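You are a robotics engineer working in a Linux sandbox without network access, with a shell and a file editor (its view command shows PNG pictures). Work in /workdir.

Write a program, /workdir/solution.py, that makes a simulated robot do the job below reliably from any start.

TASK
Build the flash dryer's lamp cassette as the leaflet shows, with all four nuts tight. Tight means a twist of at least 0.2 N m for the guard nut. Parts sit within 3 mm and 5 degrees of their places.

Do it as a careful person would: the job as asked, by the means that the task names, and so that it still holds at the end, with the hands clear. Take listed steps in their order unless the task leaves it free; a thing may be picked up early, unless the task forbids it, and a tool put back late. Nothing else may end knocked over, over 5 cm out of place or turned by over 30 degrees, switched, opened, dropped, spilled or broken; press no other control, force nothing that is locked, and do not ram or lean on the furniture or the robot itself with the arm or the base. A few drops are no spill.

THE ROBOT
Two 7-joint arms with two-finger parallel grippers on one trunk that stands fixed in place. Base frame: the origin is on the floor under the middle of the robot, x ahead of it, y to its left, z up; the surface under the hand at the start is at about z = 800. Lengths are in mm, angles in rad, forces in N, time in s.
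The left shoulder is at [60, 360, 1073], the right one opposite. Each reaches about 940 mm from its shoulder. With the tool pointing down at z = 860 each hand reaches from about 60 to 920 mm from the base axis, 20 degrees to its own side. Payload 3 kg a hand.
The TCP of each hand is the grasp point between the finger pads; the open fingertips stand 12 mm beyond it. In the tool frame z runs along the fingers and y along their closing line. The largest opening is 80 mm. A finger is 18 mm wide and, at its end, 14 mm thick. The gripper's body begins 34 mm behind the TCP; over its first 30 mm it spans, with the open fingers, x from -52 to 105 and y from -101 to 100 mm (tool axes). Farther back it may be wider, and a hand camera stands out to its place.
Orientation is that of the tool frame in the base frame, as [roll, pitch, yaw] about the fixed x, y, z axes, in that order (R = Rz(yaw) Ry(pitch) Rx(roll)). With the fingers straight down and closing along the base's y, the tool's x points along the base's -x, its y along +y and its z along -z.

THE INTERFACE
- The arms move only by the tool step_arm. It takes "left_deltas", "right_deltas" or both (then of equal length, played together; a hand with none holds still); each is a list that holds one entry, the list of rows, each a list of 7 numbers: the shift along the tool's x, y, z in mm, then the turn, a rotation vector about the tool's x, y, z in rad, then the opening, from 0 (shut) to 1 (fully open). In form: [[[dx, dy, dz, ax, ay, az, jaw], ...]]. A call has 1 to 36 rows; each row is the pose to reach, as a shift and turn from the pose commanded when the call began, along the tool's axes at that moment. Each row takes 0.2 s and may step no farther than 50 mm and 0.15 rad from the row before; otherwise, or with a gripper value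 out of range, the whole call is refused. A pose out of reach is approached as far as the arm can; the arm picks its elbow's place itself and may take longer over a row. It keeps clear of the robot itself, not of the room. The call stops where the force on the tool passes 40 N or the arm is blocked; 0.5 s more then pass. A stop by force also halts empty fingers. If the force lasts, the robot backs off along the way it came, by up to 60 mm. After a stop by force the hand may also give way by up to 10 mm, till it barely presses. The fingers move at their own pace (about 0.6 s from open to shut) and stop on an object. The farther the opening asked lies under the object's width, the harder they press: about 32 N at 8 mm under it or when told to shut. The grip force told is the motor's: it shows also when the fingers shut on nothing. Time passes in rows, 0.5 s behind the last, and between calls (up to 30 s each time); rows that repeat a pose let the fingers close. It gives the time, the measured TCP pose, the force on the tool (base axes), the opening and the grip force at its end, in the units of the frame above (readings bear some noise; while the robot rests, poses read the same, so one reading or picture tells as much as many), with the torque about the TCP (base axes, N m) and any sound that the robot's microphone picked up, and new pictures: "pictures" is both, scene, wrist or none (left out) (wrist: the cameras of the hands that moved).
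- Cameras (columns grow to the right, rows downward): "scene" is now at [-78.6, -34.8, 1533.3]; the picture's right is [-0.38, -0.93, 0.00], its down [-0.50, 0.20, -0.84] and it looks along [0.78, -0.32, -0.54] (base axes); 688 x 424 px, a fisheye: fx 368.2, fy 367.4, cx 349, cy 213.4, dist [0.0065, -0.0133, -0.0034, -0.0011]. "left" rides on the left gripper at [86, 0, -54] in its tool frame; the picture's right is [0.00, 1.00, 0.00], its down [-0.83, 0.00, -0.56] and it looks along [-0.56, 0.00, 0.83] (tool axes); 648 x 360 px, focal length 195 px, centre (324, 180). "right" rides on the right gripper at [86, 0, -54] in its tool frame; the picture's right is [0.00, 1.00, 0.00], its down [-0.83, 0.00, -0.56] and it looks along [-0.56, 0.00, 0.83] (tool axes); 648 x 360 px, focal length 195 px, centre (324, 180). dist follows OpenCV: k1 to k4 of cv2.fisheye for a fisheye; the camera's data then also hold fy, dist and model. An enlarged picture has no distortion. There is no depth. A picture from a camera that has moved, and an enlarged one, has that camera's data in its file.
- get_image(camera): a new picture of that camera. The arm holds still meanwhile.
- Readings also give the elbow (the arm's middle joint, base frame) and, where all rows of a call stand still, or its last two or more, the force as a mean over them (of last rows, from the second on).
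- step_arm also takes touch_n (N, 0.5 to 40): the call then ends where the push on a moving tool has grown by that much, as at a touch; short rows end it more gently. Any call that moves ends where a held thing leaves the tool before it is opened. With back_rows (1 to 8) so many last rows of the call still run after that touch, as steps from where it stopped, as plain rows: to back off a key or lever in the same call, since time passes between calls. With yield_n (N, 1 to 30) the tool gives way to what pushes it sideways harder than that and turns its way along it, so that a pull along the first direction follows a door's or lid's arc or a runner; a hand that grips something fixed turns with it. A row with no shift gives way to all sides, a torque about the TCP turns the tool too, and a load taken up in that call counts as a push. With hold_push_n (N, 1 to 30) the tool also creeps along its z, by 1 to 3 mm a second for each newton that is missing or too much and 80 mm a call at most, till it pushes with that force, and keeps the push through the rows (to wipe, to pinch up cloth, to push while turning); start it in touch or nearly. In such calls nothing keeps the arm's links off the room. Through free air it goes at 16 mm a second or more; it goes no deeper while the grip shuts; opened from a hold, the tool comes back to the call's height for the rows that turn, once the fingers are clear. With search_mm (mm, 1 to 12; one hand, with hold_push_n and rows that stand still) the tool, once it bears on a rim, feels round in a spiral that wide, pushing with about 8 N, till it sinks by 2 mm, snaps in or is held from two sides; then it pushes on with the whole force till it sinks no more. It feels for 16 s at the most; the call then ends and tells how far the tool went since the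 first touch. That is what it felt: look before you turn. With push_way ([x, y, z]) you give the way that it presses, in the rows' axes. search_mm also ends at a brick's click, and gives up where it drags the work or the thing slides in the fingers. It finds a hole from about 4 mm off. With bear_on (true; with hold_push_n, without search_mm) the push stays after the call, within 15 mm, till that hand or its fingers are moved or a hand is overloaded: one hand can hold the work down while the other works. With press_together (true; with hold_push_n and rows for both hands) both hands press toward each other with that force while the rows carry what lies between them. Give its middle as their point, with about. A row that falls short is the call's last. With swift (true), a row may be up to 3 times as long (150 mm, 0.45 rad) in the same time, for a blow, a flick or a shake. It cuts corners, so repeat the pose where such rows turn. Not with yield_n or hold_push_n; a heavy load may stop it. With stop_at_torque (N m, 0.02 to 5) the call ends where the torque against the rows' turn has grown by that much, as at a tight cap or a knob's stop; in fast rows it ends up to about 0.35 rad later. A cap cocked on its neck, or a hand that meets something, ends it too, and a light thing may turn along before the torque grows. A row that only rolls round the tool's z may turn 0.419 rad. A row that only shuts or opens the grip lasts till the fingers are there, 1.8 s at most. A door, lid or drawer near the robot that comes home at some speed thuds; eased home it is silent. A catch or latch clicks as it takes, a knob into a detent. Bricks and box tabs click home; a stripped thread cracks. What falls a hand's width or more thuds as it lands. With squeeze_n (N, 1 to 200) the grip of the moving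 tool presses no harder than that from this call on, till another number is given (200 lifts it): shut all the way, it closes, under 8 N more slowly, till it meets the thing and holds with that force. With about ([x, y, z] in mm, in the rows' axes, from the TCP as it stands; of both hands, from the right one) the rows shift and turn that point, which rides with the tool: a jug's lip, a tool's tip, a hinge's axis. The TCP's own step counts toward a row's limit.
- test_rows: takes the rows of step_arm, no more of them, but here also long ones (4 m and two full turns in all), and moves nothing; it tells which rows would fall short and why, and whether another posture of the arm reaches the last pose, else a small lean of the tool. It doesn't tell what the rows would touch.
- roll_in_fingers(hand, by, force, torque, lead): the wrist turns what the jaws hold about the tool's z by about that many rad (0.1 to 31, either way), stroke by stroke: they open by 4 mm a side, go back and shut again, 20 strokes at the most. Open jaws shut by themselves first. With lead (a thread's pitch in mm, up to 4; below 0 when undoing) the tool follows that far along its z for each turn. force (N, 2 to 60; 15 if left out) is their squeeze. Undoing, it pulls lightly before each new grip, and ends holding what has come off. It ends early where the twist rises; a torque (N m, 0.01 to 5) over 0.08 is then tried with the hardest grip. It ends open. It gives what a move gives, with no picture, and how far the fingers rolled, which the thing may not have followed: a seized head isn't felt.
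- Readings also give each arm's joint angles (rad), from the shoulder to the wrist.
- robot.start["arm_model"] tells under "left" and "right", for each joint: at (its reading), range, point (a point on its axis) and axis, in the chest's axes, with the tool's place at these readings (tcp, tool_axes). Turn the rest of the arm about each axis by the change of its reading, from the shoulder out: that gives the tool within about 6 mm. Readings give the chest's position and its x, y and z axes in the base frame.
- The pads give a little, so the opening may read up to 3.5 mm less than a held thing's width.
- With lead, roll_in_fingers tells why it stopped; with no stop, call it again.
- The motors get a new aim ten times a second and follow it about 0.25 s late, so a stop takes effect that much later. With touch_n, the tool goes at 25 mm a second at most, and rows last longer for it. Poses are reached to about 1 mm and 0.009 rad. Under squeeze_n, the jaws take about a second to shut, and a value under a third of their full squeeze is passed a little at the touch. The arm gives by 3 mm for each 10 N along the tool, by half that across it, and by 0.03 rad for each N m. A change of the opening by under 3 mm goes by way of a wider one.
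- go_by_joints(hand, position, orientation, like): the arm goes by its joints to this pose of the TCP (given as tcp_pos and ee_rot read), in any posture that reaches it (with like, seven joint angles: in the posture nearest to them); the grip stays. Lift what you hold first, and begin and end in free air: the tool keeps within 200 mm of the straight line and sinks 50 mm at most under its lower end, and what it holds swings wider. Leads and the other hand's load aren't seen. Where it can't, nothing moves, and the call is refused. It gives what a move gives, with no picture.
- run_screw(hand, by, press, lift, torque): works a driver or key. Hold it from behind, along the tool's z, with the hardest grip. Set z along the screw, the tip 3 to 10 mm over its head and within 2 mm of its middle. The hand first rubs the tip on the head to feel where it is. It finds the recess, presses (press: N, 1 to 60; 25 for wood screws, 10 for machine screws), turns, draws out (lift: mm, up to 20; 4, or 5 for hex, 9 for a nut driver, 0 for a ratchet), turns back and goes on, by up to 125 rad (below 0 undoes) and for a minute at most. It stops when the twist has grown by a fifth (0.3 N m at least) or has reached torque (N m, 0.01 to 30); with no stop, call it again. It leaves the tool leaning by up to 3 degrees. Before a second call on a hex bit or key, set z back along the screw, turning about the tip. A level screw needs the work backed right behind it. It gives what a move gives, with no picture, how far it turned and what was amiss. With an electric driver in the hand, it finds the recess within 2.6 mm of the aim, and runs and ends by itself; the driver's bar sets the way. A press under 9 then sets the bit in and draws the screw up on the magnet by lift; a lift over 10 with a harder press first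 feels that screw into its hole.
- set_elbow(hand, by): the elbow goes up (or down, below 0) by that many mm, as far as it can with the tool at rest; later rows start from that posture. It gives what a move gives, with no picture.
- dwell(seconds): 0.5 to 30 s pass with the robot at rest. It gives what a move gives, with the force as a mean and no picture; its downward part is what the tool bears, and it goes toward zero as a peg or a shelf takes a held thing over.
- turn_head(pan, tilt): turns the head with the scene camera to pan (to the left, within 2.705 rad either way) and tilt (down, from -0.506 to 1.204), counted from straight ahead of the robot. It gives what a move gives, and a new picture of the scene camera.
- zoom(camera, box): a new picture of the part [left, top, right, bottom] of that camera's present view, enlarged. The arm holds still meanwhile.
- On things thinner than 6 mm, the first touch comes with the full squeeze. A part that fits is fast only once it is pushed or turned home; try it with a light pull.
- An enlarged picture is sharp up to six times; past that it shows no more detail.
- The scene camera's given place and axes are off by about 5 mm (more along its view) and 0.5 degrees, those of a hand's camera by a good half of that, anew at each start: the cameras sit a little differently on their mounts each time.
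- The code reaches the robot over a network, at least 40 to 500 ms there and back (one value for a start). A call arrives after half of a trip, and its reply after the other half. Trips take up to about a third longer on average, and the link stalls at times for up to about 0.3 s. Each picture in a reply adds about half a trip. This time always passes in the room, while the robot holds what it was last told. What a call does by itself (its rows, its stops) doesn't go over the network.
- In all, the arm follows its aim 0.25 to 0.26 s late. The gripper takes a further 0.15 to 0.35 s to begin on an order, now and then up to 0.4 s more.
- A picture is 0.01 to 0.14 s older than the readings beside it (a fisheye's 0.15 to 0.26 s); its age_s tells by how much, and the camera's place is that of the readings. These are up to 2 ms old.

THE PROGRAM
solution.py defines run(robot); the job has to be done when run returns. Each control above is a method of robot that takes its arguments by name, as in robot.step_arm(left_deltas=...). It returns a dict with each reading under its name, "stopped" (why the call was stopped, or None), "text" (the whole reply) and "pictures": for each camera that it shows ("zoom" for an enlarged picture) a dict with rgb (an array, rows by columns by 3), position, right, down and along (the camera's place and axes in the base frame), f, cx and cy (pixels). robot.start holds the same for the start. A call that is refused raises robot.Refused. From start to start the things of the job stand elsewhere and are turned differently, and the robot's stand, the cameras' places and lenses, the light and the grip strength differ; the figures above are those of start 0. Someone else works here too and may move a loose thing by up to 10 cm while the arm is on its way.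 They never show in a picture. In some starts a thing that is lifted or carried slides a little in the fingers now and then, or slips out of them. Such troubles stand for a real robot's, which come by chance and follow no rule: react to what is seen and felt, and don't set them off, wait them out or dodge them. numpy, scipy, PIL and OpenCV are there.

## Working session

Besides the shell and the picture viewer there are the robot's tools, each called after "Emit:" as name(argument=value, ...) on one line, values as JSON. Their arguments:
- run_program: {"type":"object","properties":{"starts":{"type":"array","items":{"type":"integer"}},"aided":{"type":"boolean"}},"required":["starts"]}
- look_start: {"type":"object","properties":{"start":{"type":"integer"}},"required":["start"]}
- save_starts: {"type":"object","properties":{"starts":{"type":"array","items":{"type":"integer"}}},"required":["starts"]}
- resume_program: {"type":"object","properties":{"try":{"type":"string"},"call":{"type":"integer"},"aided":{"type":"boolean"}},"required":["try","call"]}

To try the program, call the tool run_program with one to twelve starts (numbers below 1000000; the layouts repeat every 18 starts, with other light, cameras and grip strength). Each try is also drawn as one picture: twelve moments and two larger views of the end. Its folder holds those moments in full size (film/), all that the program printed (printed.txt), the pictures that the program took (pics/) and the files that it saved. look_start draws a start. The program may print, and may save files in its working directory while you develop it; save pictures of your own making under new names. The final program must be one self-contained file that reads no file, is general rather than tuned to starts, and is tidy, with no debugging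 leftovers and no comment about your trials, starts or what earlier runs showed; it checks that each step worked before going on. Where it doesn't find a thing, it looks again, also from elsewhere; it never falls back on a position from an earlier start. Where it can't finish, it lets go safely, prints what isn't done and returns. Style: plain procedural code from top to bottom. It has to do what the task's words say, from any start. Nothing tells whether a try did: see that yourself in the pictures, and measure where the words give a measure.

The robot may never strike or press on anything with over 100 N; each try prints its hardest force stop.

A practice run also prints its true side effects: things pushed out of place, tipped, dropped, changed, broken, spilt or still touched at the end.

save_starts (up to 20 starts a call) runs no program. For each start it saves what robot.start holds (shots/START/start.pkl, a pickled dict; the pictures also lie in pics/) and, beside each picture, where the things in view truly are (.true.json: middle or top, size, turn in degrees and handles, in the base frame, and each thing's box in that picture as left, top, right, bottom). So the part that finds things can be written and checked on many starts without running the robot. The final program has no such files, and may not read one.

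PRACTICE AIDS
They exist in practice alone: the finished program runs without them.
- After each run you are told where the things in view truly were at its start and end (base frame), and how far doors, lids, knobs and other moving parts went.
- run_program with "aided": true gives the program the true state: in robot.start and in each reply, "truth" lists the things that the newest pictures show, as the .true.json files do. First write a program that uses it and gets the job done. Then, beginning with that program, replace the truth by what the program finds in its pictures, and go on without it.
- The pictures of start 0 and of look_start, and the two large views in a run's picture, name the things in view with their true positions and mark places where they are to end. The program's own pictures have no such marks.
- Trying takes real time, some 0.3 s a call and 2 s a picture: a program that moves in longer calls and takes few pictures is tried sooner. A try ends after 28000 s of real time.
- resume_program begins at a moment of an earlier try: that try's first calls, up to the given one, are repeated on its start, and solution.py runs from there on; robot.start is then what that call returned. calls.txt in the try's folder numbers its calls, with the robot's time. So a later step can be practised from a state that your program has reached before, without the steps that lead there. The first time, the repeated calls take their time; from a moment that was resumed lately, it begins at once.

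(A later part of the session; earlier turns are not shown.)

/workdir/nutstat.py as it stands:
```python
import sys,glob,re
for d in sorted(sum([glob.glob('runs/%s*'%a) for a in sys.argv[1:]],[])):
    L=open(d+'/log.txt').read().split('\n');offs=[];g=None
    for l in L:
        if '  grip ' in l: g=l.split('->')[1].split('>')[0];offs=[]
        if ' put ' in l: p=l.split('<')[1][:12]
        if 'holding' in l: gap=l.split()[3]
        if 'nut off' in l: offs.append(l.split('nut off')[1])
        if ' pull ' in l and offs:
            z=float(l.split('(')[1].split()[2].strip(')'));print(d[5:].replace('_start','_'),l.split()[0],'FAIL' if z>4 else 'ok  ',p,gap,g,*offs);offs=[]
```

```bash
cd /workdir && cat src/b_models.py
```

```text
# The bench frame lies in the middle of the cassette's plate, on its top face.
BOARD_TOP, TABLE_TOP, TABLE_HEIGHT = -8.0, -20.0, 800.0
PITCH, ROW, REFLECTOR = 38.0, 88.0, (78, 72)
TAB_TOP, POST_TOP, STUD_TOP = 8.3, 24.2, 49.4
LANES = [k * PITCH for k in (1.5, 0.5, -0.5, -1.5)]
CORNERS = [(ROW, ROW), (-ROW, -ROW), (ROW, -ROW), (-ROW, ROW)]
BOARD = block((-161.3, 178), (-388, 388), (TABLE_TOP, BOARD_TOP))
TABLE = block((-206, 600), (-494, 494), (TABLE_TOP - 20, TABLE_TOP))


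def cassette_model():
    plate = block((-104, 104), (-114, 114), (BOARD_TOP, 0))
    lines = block_lines(plate)[4:8] + block_lines(block(*[(-half, half) for half in REFLECTOR], (0, 0)))[:4]
    blocks, rods = [], []
    for side in (-1, 1):
        blocks.append(block((96 * side, 104 * side), (-70, 70), (0, 11.2)))
        blocks += [block(span(x, 11.8), span(ROW * side, 3.4), (0, TAB_TOP)) for x in LANES]
    lines += [line for box in blocks for line in block_lines(box)]
    for x, y in CORNERS:
        corners = [(x + 7 * np.cos(a), y + 7 * np.sin(a), 0) for a in np.arange(6) * np.pi / 3]
        lines += prism_lines(corners, (0, 0, POST_TOP)) + loop(ring((x, y, STUD_TOP), UP, 2.1, 6))
        rods.append(rod((x, y, POST_TOP), (x, y, STUD_TOP), 3))
        blocks += [block(span(x, a), span(y, b), (0, POST_TOP)) for a, b in ((7, 12.1), (12, 3.5))]
    return model(lines, blocks + [plate], rods, step=2.5)


def jig_blocks():
    """The table and the board with its corner stops, lamp rack and rests for the bars."""
    blocks = [TABLE, BOARD]
    for a, b in itertools.product((-1, 1), repeat=2):
        blocks.append(block((79 * a, 114.5 * a), (114.5 * b, 124.5 * b), (BOARD_TOP, -1)))
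        blocks.append(block((104.5 * a, 114.5 * a), (89 * b, 114.5 * b), (BOARD_TOP, -1)))
        blocks.append(block(span(-128, 26), span(260 * a + 60 * b, 10), (BOARD_TOP, 0)))
    for y in (260 - ROW, 260 + ROW):
        blocks.append(block((29, 167), span(y, 10), (BOARD_TOP, 4)))
        blocks += [block(span(98 + x + d, 6), span(y, 10), (4, 10)) for x in LANES for d in (-8.7, 8.7)]
    return blocks


def saddle_model():
    """The groove runs along x; the slot for the tab lies across it, underneath. The edges are rounded off."""
    edge = 11.7
    profile = [(-edge, -edge), (edge, -edge), (edge, edge), (5.5, edge), (5.4, 0.8), (-5.4, 0.8), (-5.5, edge),
               (-edge, edge)]
    lines = prism_lines([(-9.95, y, z) for y, z in profile], (19.9, 0, 0))
    lines += block_lines(block((-2.4, 2.4), (-6.7, 6.7), (-12, 0)))[:4]
    blocks = [block((-10, 10), y, (-12, top)) for y, top in (((-12, 12), 0.8), ((5.4, 12), 12), ((-12, -5.4), 12))]
    return model(lines, blocks)


def lamp_model():
    """The ends get more points than the flanks, since they alone tell the place along the lamp."""
    lines = [line for at in (-100, -76.3, 76.3, 100) for line in loop(ring(at * X, X, 4.9, 32))]
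    rods = [rod(-75.5 * X, 75.5 * X, 6.2), rod(75.5 * X, 100 * X, 4.9), rod(-100 * X, -75.5 * X, 4.9)]
    return model(lines, rods=rods, step=1, flank_step=3)


def bar_model():
    body = block((-100, 100), (-9, 9), (-5, 5))
    holes = [line for x in (-ROW, ROW) for z in (-5, 5) for line in loop(ring((x, 0, z), UP, 3.7, 16))]
    return model(block_lines(body + [[0.2], [-0.2]]) + holes, [body], step=2.5)


def guard_model():
    """The rails run along x, the wires and the handle along y."""
    blocks = [block((-100, 100), span(y, 18), (-10, -2)) for y in (-ROW, ROW)]
    blocks += [block(span(k * PITCH, 4), (-79, 79), (-6, -2)) for k in (-2, -1, 1, 2)]
    blocks.append(block((-6, 6), (-79, 79), (-10, 10)))
    holes = [line for x, y in CORNERS for line in loop(ring((x, y, -2), UP, 4, 16))]
    return model([line for box in blocks for line in block_lines(box)] + holes, blocks, step=4)


def nut_model():
    """A knurled head above a narrower collar."""
    rims = ((8, 12.85, 40), (-3, 12.85, 40), (-8, 9.4, 28), (8, 3.3, 12), (-8, 3.3, 12))
    lines = [line for z, radius, count in rims for line in loop(ring(z * UP, UP, radius, count))]
    return model(lines, rods=[rod(-3 * UP, 8 * UP, 12.85), rod(-8 * UP, -3 * UP, 9.4)])


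def leaflet_model():
    """The frame lies in the middle of the lower edge, with z up the sheet."""
    sheet = block((0, 4), (-210, 210), (0, 300))
    return model(loop([(0, -210, 0), (0, 210, 0), (0, 210, 300), (0, -210, 300)]), [sheet], step=6)


def finger_blocks(gap):
    steps = (((-7, 12), 0, 14.5, 18), ((-14, -7), 5, 20, 19), ((-36, -14), 5, 26, 21))
    return [block(span(0, width), (side * (gap / 2 + inner), side * (gap / 2 + outer)), z)
            for side in (-1, 1) for z, inner, outer, width in steps]


HAND_BLOCKS = [block((-22, 22), (-101, 101), (-60, -34)), block((-32, 32), (-104, 104), (-125, -60)),
               block((-53, -28), (-22, 22), (-90, -44)), block((66, 108), (-15, 15), (-85, -44)),
               block((30, 70), (-7, 7), (-100, -68))]
CASSETTE, BOARD_ALONE, LEAFLET = cassette_model(), model(blocks=[BOARD]), leaflet_model()
SHAPES = dict(saddle=saddle_model(), lamp=lamp_model(), bar=bar_model(), guard=guard_model(), nut=nut_model())
HALF_TURNS = turns_about(UP, (0, 180))
SYMMETRIES = dict(saddle=HALF_TURNS, guard=HALF_TURNS, nut=turns_about(UP, range(0, 360, 10)),
                  bar=products(HALF_TURNS, turns_about(X, (0, 180))),
                  lamp=products(HALF_TURNS, turns_about(X, np.arange(0, 360, 2.5))))

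# The parts' places in the bench frame, in the leaflet's order, and how far each part slides down to get there.
SEATS = ([("saddle", pose((x, y, 12), 90 * DEG * UP)) for y in (ROW, -ROW) for x in LANES]
         + [("lamp", pose((x, 0, 17.8), 90 * DEG * UP)) for x in LANES]
         + [("bar", pose((0, y, 29.1))) for y in (ROW, -ROW)]
         + [("guard", pose((0, 0, 44.1)))]
         + [("nut", pose((x, y, 50))) for x, y in CORNERS])
ENTRY = dict(saddle=8.3, lamp=11.2, bar=25.3, guard=15.3, nut=7.4)
THREAD = 6.2
```

```bash
cd /workdir && cat runs/030_start44/printed.txt | tail -20; python3 nutstat.py 030_start44; grep -n "TIGHTEN" runs/030_start44/log.txt; ./lg 030_start44 806 830 xxxx | tail -30
```

```text
a nut slipped out of the fingers
4 of 4 nuts are tight
030_44 471 FAIL 763.0 -42.4  25.80  <-0.2 -0.0 7.0 y180.0 t178.7  (-0.49 -0.26 5.93) (0.10 0.30 -0.10)
030_44 476 ok   763.0 -42.4  25.80  <-0.2 -0.0 7.0 y180.0 t178.7  (1.08 -0.12 5.43) (1.90 -1.00 3.60)
030_44 514 FAIL 586.7 -218.5 25.70  <-0.4 -0.0 7.4 y-180.0 t178.4  (0.02 -0.64 6.69) (-0.60 0.30 -0.60)
030_44 519 ok   586.7 -218.5 25.70  <-0.4 -0.0 7.4 y-180.0 t178.4  (-0.87 0.62 6.89) (-4.60 3.60 1.20)
030_44 556 ok   760.8 -218.6 25.50  <-5.1 0.1 9.0 y180.0 t177.6  (0.16 0.47 11.68) (-3.30 -2.80 0.00)
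030_44 559 ok   760.8 -218.6 25.50  <-5.1 0.1 9.0 y180.0 t177.6  (1.28 -0.35 11.48) (0.80 -1.00 3.40)
030_44 595 ok   587.8 -43.3  25.70  <0.7 -0.1 7.1 y180.0 t179.3  (-0.10 0.03 7.25) (0.20 -1.30 0.10)
030_44 598 ok   587.8 -43.3  25.70  <0.7 -0.1 7.1 y180.0 t179.3  (-0.93 -0.35 6.95) (-2.40 -1.40 3.80)
796:601 1004 TIGHTEN right <587.8 -42.5 882.5 y40.0 t180.0> 5.06
811:655 1110 TIGHTEN right <763.3 -219.5 882.5 y20.0 t180.0> 5.06
823:699 1187 TIGHTEN right <587.3 -219.3 882.5 y20.0 t180.0> 5.06
838:748 1290 TIGHTEN right <763.7 -42.4 882.5 y30.0 t180.0> 5.06
806 1404   twists (0.11 0.18 0.23 0.16 0.14 0.11 0.05 -0.04 -0.05 -0.08 0.29 0.11 0.50 0.48)
806 1404   stroke True 0.97 <761.8 -42.2 877.1 y-25.5 t179.9> (0.12 -0.23 0.48) (0.50 -0.80 1.90) 30.80
808 1408 STATE 0 open; real 2269 cpu 86 mem 392
809 1414   travel right <380.0 -640.0 1080.0 y180.0 t180.0> q (0.13 -0.55 -0.77 2.43 -0.41 1.15 -0.39) (-45.30 -436 1372)
817 1416    there? nut <761.9 -42.6 870.0 y129.9 t0.0> 0.88 111 1.00
817 1416    there? nut <586.0 -218.9 870.1 y119.9 t0.0> 0.85 249 1.00
817 1416    there? nut <761.4 -218.6 872.5 y119.9 t0.0> 0.86 152 1.00
817 1416    there? nut <585.7 -43.2 870.2 y139.9 t0.0> 0.87 156 1.00
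817 1416 STATE 0 open; real 2291 cpu 86 mem 392
```

View /workdir/runs/030_start44/film.png

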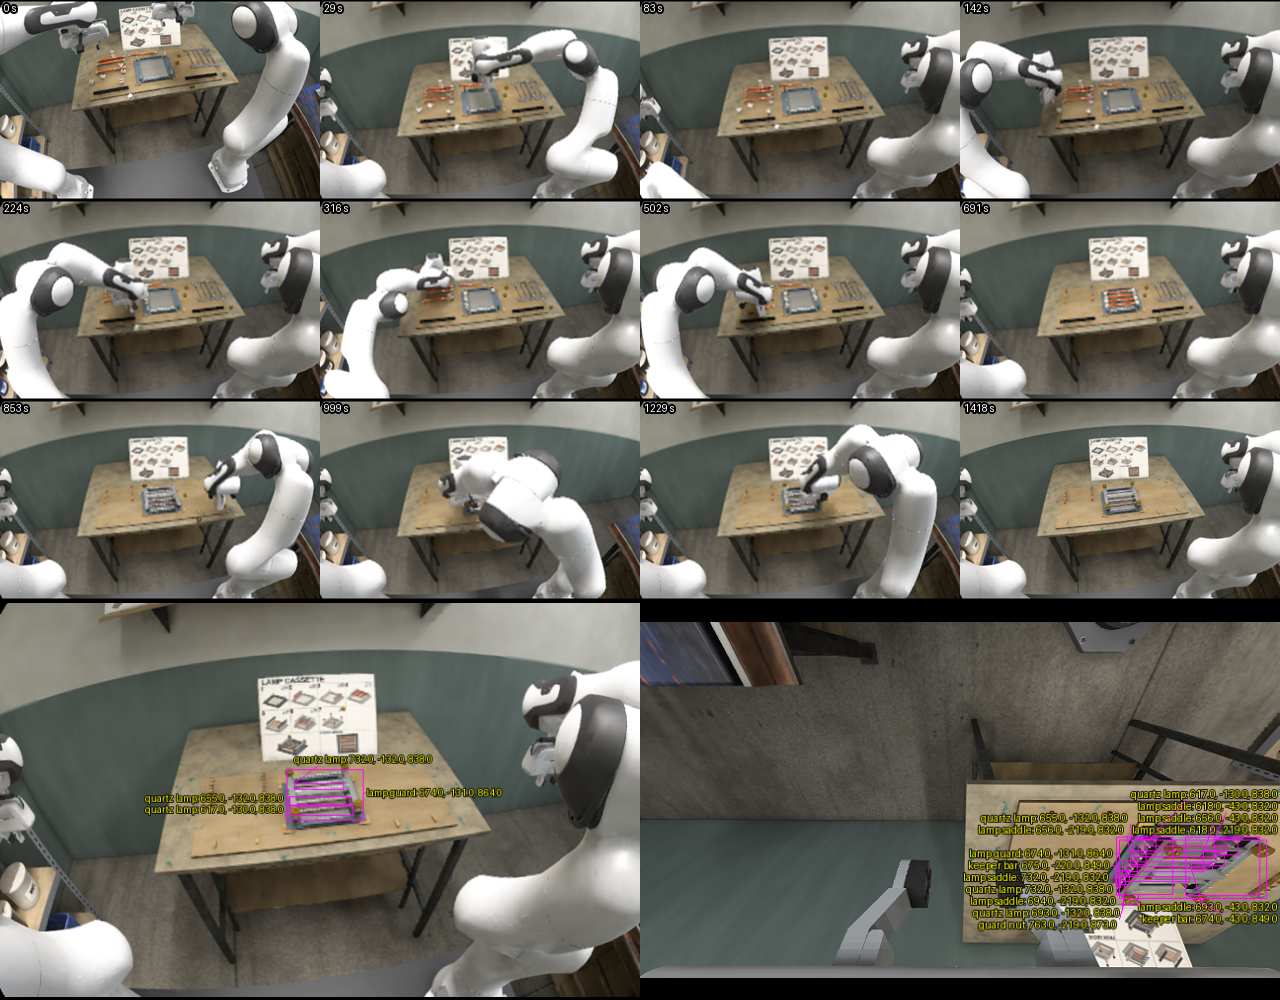

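```bash
cd /workdir && for d in runs/022* runs/025* runs/027* runs/029* runs/030*; do if grep -q "4 of 4" $d/printed.txt; then echo -n "${d:5} "; tail -8 $d/log.txt | grep "there? nut" | awk '{printf "%s ", $7}'; python3 - "$d" <<'E'
import sys
L=open(sys.argv[1]+'/log.txt').read().split('\n'); tot=[]
for l in L:
    if 'TIGHTEN' in l: tot.append(0)
    if ' stroke ' in l: tot[-1]+=float(l.split()[4])
print('|',*['%.1f'%t for t in tot])
E
fi; done
```

```text
022_start0 870.1 870.0 870.1 869.9 | 37.0 35.7 36.0 35.9
022_start19 870.5 870.4 870.4 870.3 | 37.7 36.8 36.8 36.2
022_start20 869.7 870.2 870.1 870.1 | 36.3 36.1 35.8 39.4
022_start23 870.2 870.2 870.2 870.4 | 36.1 37.1 37.4 37.0
022_start25 870.1 870.0 870.1 870.0 | 36.4 35.8 36.5 35.9
022_start34 870.3 870.3 870.4 870.4 | 35.8 35.8 36.4 36.2
025_start21 869.9 870.1 870.1 870.0 | 36.7 36.2 36.8 37.2
025_start24 869.7 869.7 869.5 869.7 | 36.2 37.4 36.0 36.4
025_start26 869.8 870.0 869.8 869.9 | 36.6 36.8 36.0 36.8
025_start27 870.2 870.2 870.1 870.2 | 36.0 36.5 36.2 36.0
025_start28 870.2 870.1 870.2 870.1 | 36.8 36.2 36.8 36.4
025_start29 870.7 870.7 870.8 870.7 | 36.6 35.9 36.6 36.5
025_start31 870.6 870.5 870.6 870.6 | 36.8 36.8 36.8 36.6
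027_start32 869.6 869.6 869.6 869.6 | 42.5 16.4 9.1 3.0 43.0 12.3 41.7 11.5 7.0 42.1 11.9
027_start36 870.6 870.7 870.7 870.7 | 36.3 36.1 36.1 36.4
027_start55 870.1 870.0 869.9 870.0 | 36.9 37.2 36.5 36.4
029_start41 869.9 870.0 869.9 869.9 | 36.9 36.2 35.6 36.5
029_start43 870.5 870.4 870.6 870.5 | 36.4 35.9 36.6 36.5
029_start51 870.1 870.1 870.1 870.1 | 36.4 36.4 36.1 36.3
029_start53 870.4 870.5 870.4 870.5 | 35.9 36.4 36.0 36.2
029_start58 870.8 870.7 870.8 870.8 | 36.4 36.0 36.6 36.1
029_start66 870.0 870.4 870.3 870.4 | 36.5 37.2 36.7 39.1
030_start39 870.4 870.4 870.4 870.5 | 35.9 36.2 36.4 36.1
030_start42 870.0 870.1 870.0 870.1 | 36.5 36.8 36.4 36.9
030_start44 870.0 870.1 872.5 870.2 | 36.5 22.1 37.2 37.8
030_start45 870.5 870.4 870.5 870.4 | 37.9 36.7 37.7 36.8
030_start46 870.2 870.2 870.1 870.2 | 36.6 36.7 36.2 36.1
030_start47 870.4 870.4 870.5 870.4 | 35.8 36.0 36.4 36.1
030_start56 869.6 869.9 870.0 870.1 | 35.9 36.5 36.7 42.2
```

```bash
cd /workdir && cat src/f_look.py
```

```text
# ---------------------------------------------------------------- looking

MOUNT = pose_of_axes((86.2, 0, -54), (-0.8273, 0, -0.5617), (-0.5617, 0, 0.8273))
MOUNT_LEEWAY = (4, 4, 4, 0.008, 0.008, 0.008, 0.005, 0.003, 0.003)
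TILES = [(-90, 370), (-90, -370), (170, 310), (170, -310), (-90, 120), (-90, -120), (130, 0)]
LOOKOUTS = [("left", 130, 330), ("left", 140, 80), ("left", -110, 330), ("left", -90, 80),
            ("right", 140, -100), ("right", 130, -330), ("right", -110, -330), ("right", -90, -100)]


def corrected(view, x):
    """A view with corrections to its camera's place, turn, focal length and centre."""
    return dict(view, pose=view["pose"] @ pose(x[:3], x[3:6]), f=view["f"] * (1 + x[6]),
                centre=view["centre"] + view["f"] * x[7:9])


def zoom(job, camera, middle, height):
    """A view of the part of a camera's picture around this pixel."""
    size = np.array(job["robot"].start["pictures"][camera]["rgb"].shape[1::-1])
    box = np.round(np.multiply(min(height, size[1]), (1 if camera == "scene" else size[0] / size[1], 1)))
    corner = np.clip(np.round(middle - box / 2), 0, size - box)
    picture = call(job, "zoom", camera=camera, box=[int(v) for v in (*corner, *(corner + box))])["pictures"]["zoom"]
    view = dict(rgb=picture["rgb"], pose=pose_of_axes(picture["position"], picture["down"], picture["along"]),
                f=picture["f"], centre=np.array([picture["cx"], picture["cy"]]) - 0.5,
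                fingers=[], slopes={}, board=job["board tints"].get(camera))
    if camera in SIDES:
        job["offsets"][camera].append((tool_now(job, camera) @ MOUNT - view["pose"])[:3, 3])
        view["pose"] = shifted(view["pose"], np.mean(job["offsets"][camera][-12:], axis=0))
        view["tool"] = view["pose"] @ inverse(MOUNT)
        own = finger_blocks(reading(job, camera, "finger_gap") - 1) + HAND_BLOCKS[:1]
        view["fingers"] = [(model(blocks=own), view["tool"])]
    trace_view(job, camera, view)
    return corrected(view, job["corrections"][camera])


def hand_view(job, hand, points, margin):
    """A view of these points and margin mm around them from a hand's camera."""
    whole = job["robot"].start["pictures"][hand]
    camera = dict(pose=tool_now(job, hand) @ MOUNT, f=whole["f"], centre=np.array([whole["cx"], whole["cy"]]))
    camera = corrected(camera, job["corrections"][hand])
    around = np.vstack([points + margin * way for way in (*np.eye(3), *-np.eye(3))])
    pixels = np.clip(project(camera, around), 0, whole["rgb"].shape[1::-1])
    width, height = np.ptp(pixels, axis=0)
    return zoom(job, hand, (pixels.min(0) + pixels.max(0)) / 2, max(height, width / 1.8, 60))


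def whole_view(job, hand):
    return zoom(job, hand, np.zeros(2), np.inf)


def scene_view(job, point, height):
    """A view around a point from the scene camera, this many pixels high."""
    whole = job["scene picture"]
    local = carry(inverse(pose_of_axes(whole["position"], whole["down"], whole["along"])), point)
    lens = np.array([[whole["f"], 0, whole["cx"]], [0, whole["fy"], whole["cy"]], [0, 0, 1]])
    middle = cv2.fisheye.distortPoints((local[:2] / local[2])[None, None], lens, np.array(whole["dist"]))
    return zoom(job, "scene", middle[0, 0], height)


def face(job, point):
    x, y, z = point - job["scene picture"]["position"]
    reply = call(job, "turn_head", pan=float(np.arctan2(y, x)), tilt=float(np.arctan2(-z, np.hypot(x, y))))
    job["scene picture"] = reply["pictures"]["scene"]
    call(job, "dwell", seconds=0.5)


def locate_bench(job):
    """Find cassette and leaflet roughly, with the scene camera."""
    for x, y in ((700, -50), (700, 250), (700, -350), (550, 0)):
        face(job, np.array([x, y, TABLE_HEIGHT]))
        view = scene_view(job, (x, y, TABLE_HEIGHT), 300)
        job["bench"] = find_bench(view)
        if job["bench"] is not None:
            job["board tints"]["scene"] = board_tint(job, view)
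            face(job, job["bench"][:3, 3])
            if locate_leaflet(job):
                return
    raise RuntimeError("the cassette and its leaflet are not to be seen")


def locate_leaflet(job):
    leaflet = find_leaflet(job, scene_view(job, carry(job["bench"], (330, 0, 100)), 200))
    if leaflet is not None:
        job["leaflet"] = leaflet
        job["fixed"] = fixed_heights(job)
    return leaflet is not None


def within_reach(job, hand, place, spin, lean):
    """A tool pose at this place or nearer, spun from the arm's plane and leaning away from the shoulder."""
    outward = unit((place - shoulder(job, hand)) * (1, 1, 0))
    T = tool_pose(place, np.arctan2(outward[1], outward[0]) + spin, lean * np.cross(outward, UP))
    while posture(job, hand, T)[0] > FULL_STRETCH - 20:
        T = shifted(T, -5 * outward)
    return T


def fit_mount(views, bench, depth):
    """Fit a hand camera's corrections and the cassette's pose, from a guess of how far forward the camera sits.

    Gives also how well the worst view then agrees.
    """
    first = depth * np.eye(9)[2]
    rough = search([corrected(view, first) for view in views], CASSETTE, [bench], lattice((3 * X, 8), (3 * Y, 8)), 6)[0]

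    def scene_at(x):
        return [(corrected(view, first + x[:9]), CASSETTE, rough @ pose(x[9:12], x[12] * UP)) for view in views]

    x = adjust(scene_at, (*MOUNT_LEEWAY, 6, 6, 2, 0.02), (8, 7, 6, 5, 4, 3, 2, 1.5, 1, 1))
    return min(agreement([view], shape, T)[0] for view, shape, T in scene_at(x)), first + x[:9], scene_at(x)[0][2]


def calibrate_hand(job, hand):
    """Look at the cassette from all sides, and fit how the camera sits. Tells whether that worked."""
    use_hand(job, hand)
    middle = job["bench"][:3, 3]
    outward = unit((middle - shoulder(job, hand)) * (1, 1, 0))
    views = []
    for spin, lean, short in ((85, 0, 10), (0, 25, 90), (-90, 0, 10), (-180, 25, 20)):
        T = within_reach(job, hand, middle - short * outward + 125 * UP, spin * SIDES[hand] * DEG, lean * DEG)
        travel(job, hand, T, WIDEST)
        views.append(hand_view(job, hand, carry(job["bench"], CASSETTE["skin"]), 8))
    share, correction, bench = max((fit_mount(views, job["bench"], depth) for depth in (0, -5, 5, -10, 10)),
                                   key=lambda fit: fit[0])
    trace('calibrated', hand, correction[:3], correction[3:9] * 1000, bench, share)
    if share < 0.55:
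        return False
    job["corrections"][hand], job["bench"] = correction, bench
    job["board tints"][hand] = np.median([board_tint(job, corrected(view, correction)) for view in views], axis=0)
    return True


def scene_views(job):
    use_hand(job, None)
    return [scene_view(job, carry(job["bench"], (x, y, 0)), 112) for x, y in TILES]


def calibrate_scene(job):
    """Fit how the scene camera sits, now that the hands have measured where the cassette is."""
    use_hand(job, None)
    view = scene_view(job, job["bench"][:3, 3], 112)
    rough = search([view], CASSETTE, [job["bench"]], lattice((2 * X, 18), (2 * Y, 14)), 3)[0]
    seen, expected = (project(view, T[:3, 3]) for T in (rough, job["bench"]))
    first = np.zeros(9)
    first[3:5] = (seen - expected)[::-1] * (1, -1) / view["f"]
    job["corrections"]["scene"] = first + adjust(lambda x: [(corrected(view, first + x), CASSETTE, job["bench"])],
                                                 (5, 5, 8, 0.01, 0.01, 0.01, 0.005, 0.001, 0.001), (5, 3, 2, 1.5, 1))
    trace('scene', job['corrections']['scene'][:3], job['corrections']['scene'][3:] * 1000, agreement([corrected(view, job['corrections']['scene'])], CASSETTE, job['bench']))


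def look_around(job, hand, place):
    """Search the bench round a place from above, with a hand's camera."""
    use_hand(job, hand)
    travel(job, hand, within_reach(job, hand, place + 180 * UP, 0, 0), WIDEST)
    find_parts(job, [hand_view(job, hand, place + (x, y, 0), 90) for x in (-65, 65) for y in (-60, 60)])


def survey(job):
    """Bring the list of parts up to date: from the scene camera, and from above for what that misses."""
    views = scene_views(job)
    built = [kind for kind in SHAPES if any(is_seated(job, part) for part in parts_of(job, kind))]
    for part in job["parts"]:
        if part["kind"] in built[:-1] and is_seated(job, part):
            continue
        shape, others = SHAPES[part["kind"]], obstacles(job, part["pose"], part)
        near = showing(views, shape, part["pose"])
        if near and agreement(near, shape, part["pose"], others)[1] > 25:
            T = refine(near, shape, part["pose"], (1, 1, *FLAT[2:5], 0.01), (2.5, 1.5, 1), others)
            if not is_there(near, part["kind"], T, others):
                forget(job, part)
    find_parts(job, views)
    for hand, x, y in LOOKOUTS:
        if len(job["parts"]) < len(SEATS):
            look_around(job, hand, carry(job["bench"], (x, y, 0)))
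    job["surveyed"] = True


def refit_small(part, view, others):
    """A saddle's or nut's pose in a first close view. The earlier view helps to tell which side is up."""
    kind, shape, before = part["kind"], SHAPES[part["kind"]], part["pose"]
    eye = (part["views"] + [view])[0]["pose"][:3, 3]
    sight = pose_of_axes(eye, Y, before[:3, 3] - eye)[:3, :3].T
    turns = [turned(before, k * DEG * UP) for k in (0, -8, 8)]
    T = search([view], shape, turns, lattice(*zip(2 * sight, (4, 4, 10))), 2, others)[0]
    T = best_refined([view], shape, [T], FREE, others)
    lies = products(turns_about(X, (0, 90, 180, 270)), turns_about(UP, (0, 90) if kind == "saddle" else (0,)))
    fits = []
    for lie in (*lies, *products(turns_about(Y, (90, 270)), turns_about(UP, (0, 90)))):
        pairs = [([v], best_refined([v], shape, [P @ lie], FREE, others))
                 for v, P in zip([view] + part["views"], (T, before))]
        fits.append((sum(merit(views, shape, P, others) for views, P in pairs), pairs[0][1]))
    return max(fits, key=lambda fit: fit[0])[1]


def refit(job, part, view, rough):
    """Fit a part's pose to a new view. Tells whether that shows the part there.

    A single view tells heights poorly, so the part is taken to lie level unless it clearly does not.
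    """
    kind, shape, T = part["kind"], SHAPES[part["kind"]], part["pose"]
    ground, others = terrain(job, part), obstacles(job, T, part)
    views = [view] if rough else part["views"] + [view]
    rests = []
    if rough and kind in SMALL:
        T = refit_small(part, view, others)
    else:
        rests = [fit_long(job, ground, views, kind, T[:3, 3], yaw_of(T))] if rough else []
        T = best_refined(views, shape, [T, *rests], FREE if kind in SMALL else (3, 3, 3, 0.03, 0.03, 0.1), others)
    trace('  refit', kind, part['pose'], '->', T, merit(views, shape, T, others))
    if not is_seated(job, dict(part, pose=T)):
        rests += rests_along(job, ground, shape, turned(T, righting(T)), view["pose"][:3, 3])
        rest = best_refined(views, shape, rests, FLAT, others)
        near = distance(rest, T) + shape["radius"] * turn_between(rest, T) < (3 if kind in SMALL else 6)
        sunk = headroom(job, ground, carry(T, shape["skin"]), -3).min() < -3
        trace('  rests', rest, near, sunk, merit(views, shape, rest, others))
        if near or merit(views, shape, rest, others) > (0.4 if sunk else 0.9) * merit(views, shape, T, others):
            T = rest
    part["pose"], part["views"] = T, to_keep([view])
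    return is_there([view], kind, T, others)


def check_part(job, hand, part, rough):
    """Look at a part with a hand's camera. If it is not there, it is struck off the list."""
    kind, believed = part["kind"], part["pose"]
    views = [hand_view(job, hand, carry(believed, SHAPES[kind]["skin"]), 28 if rough else 14)]
    if refit(job, part, views[0], rough):
        return True
    forget(job, part)
    if kind in SMALL:
        T = fit_small(job, terrain(job), views, kind, believed[:3, 3])
    else:
        T = fit_long(job, terrain(job), views, kind, believed[:3, 3], yaw_of(believed))
    if is_there(views, kind, T, obstacles(job, T)):
        part["pose"] = T
        job["parts"].append(part)
        return True
    trace('    ! MISTAKEN', kind, believed)
    job["mistaken"].append(believed)
    job["surveyed"] = False
    return False


def check_grip(job, hand):
    """Fit how the held part sits in the fingers, and where the cassette under it is by now."""
    part = job["held"]
    kind, shape = part["kind"], SHAPES[part["kind"]]
    skin = carry(tool_now(job, hand) @ inverse(part["grip"]), shape["skin"])
    close = skin if kind in SMALL else carry(tool_now(job, hand), [(0, 0, 10), (100, 0, 10)])
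    views = [whole_view(job, hand), hand_view(job, hand, np.vstack([close, close - 25 * UP]), 12)]
    tool = views[-1]["tool"]
    frame = pose_of_axes(tool[:3, 3], tool[:3, 1], pad_upward(tool))
    T = tool @ inverse(part["grip"])
    others = [(CASSETTE, job["bench"])]
    pitches = [turned(T, k * (4 if kind in SMALL else 1.5) * DEG * tool[:3, 1], tool[:3, 3]) for k in range(-6, 7)]
    shifts = lattice((frame[:3, 0], 12), (frame[:3, 2], 11)) - 7 * frame[:3, 2]
    slid, tipped = (search(views, shape, poses, shifts, 1, others)[0] for poses in ([T], pitches))
    fits = []
    for start, doubt in ((T, 0), (slid, 0.05), (tipped, 0.15)):
        T = refine(views, shape, start, (2, 0.5, 2, 0.01, 0.03, 0.01), (2, 1.5, 1, 0.6), others, frame)
        share, count = agreement(views, shape, T, others, 0.6)
        fits.append((share * count / (count + 15) - doubt, T))
    T = max(fits, key=lambda fit: fit[0])[1]
    trace('  grip', inverse(part['grip']), '->', inverse(tool) @ T, [fit[0] for fit in fits])
    if is_there(views, kind, T, others):
        part["grip"] = inverse(T) @ tool
    follow_bench(job, views, [(shape, T)])


def follow_bench(job, views, others):
    """The board can creep on the table: fit the cassette anew, and move what is built with it."""
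    others = others + [(SHAPES[part["kind"]], part["pose"]) for part in job["parts"]]
    bench = refine(views, CASSETTE, job["bench"], (0.5, 0.5, 0.01, 1e-4, 1e-4, 0.001), (2, 1.2, 0.8), others)
    trace('  bench', (bench - job['bench'])[:3, 3], yaw_of(bench) * 1000, agreement(views, CASSETTE, bench, others))
    if agreement(views, CASSETTE, bench, others)[0] > 0.35:
        for part in [part for part in job["parts"] if is_seated(job, part)]:
            part["pose"] = bench @ inverse(job["bench"]) @ part["pose"]
        job["bench"] = bench
```

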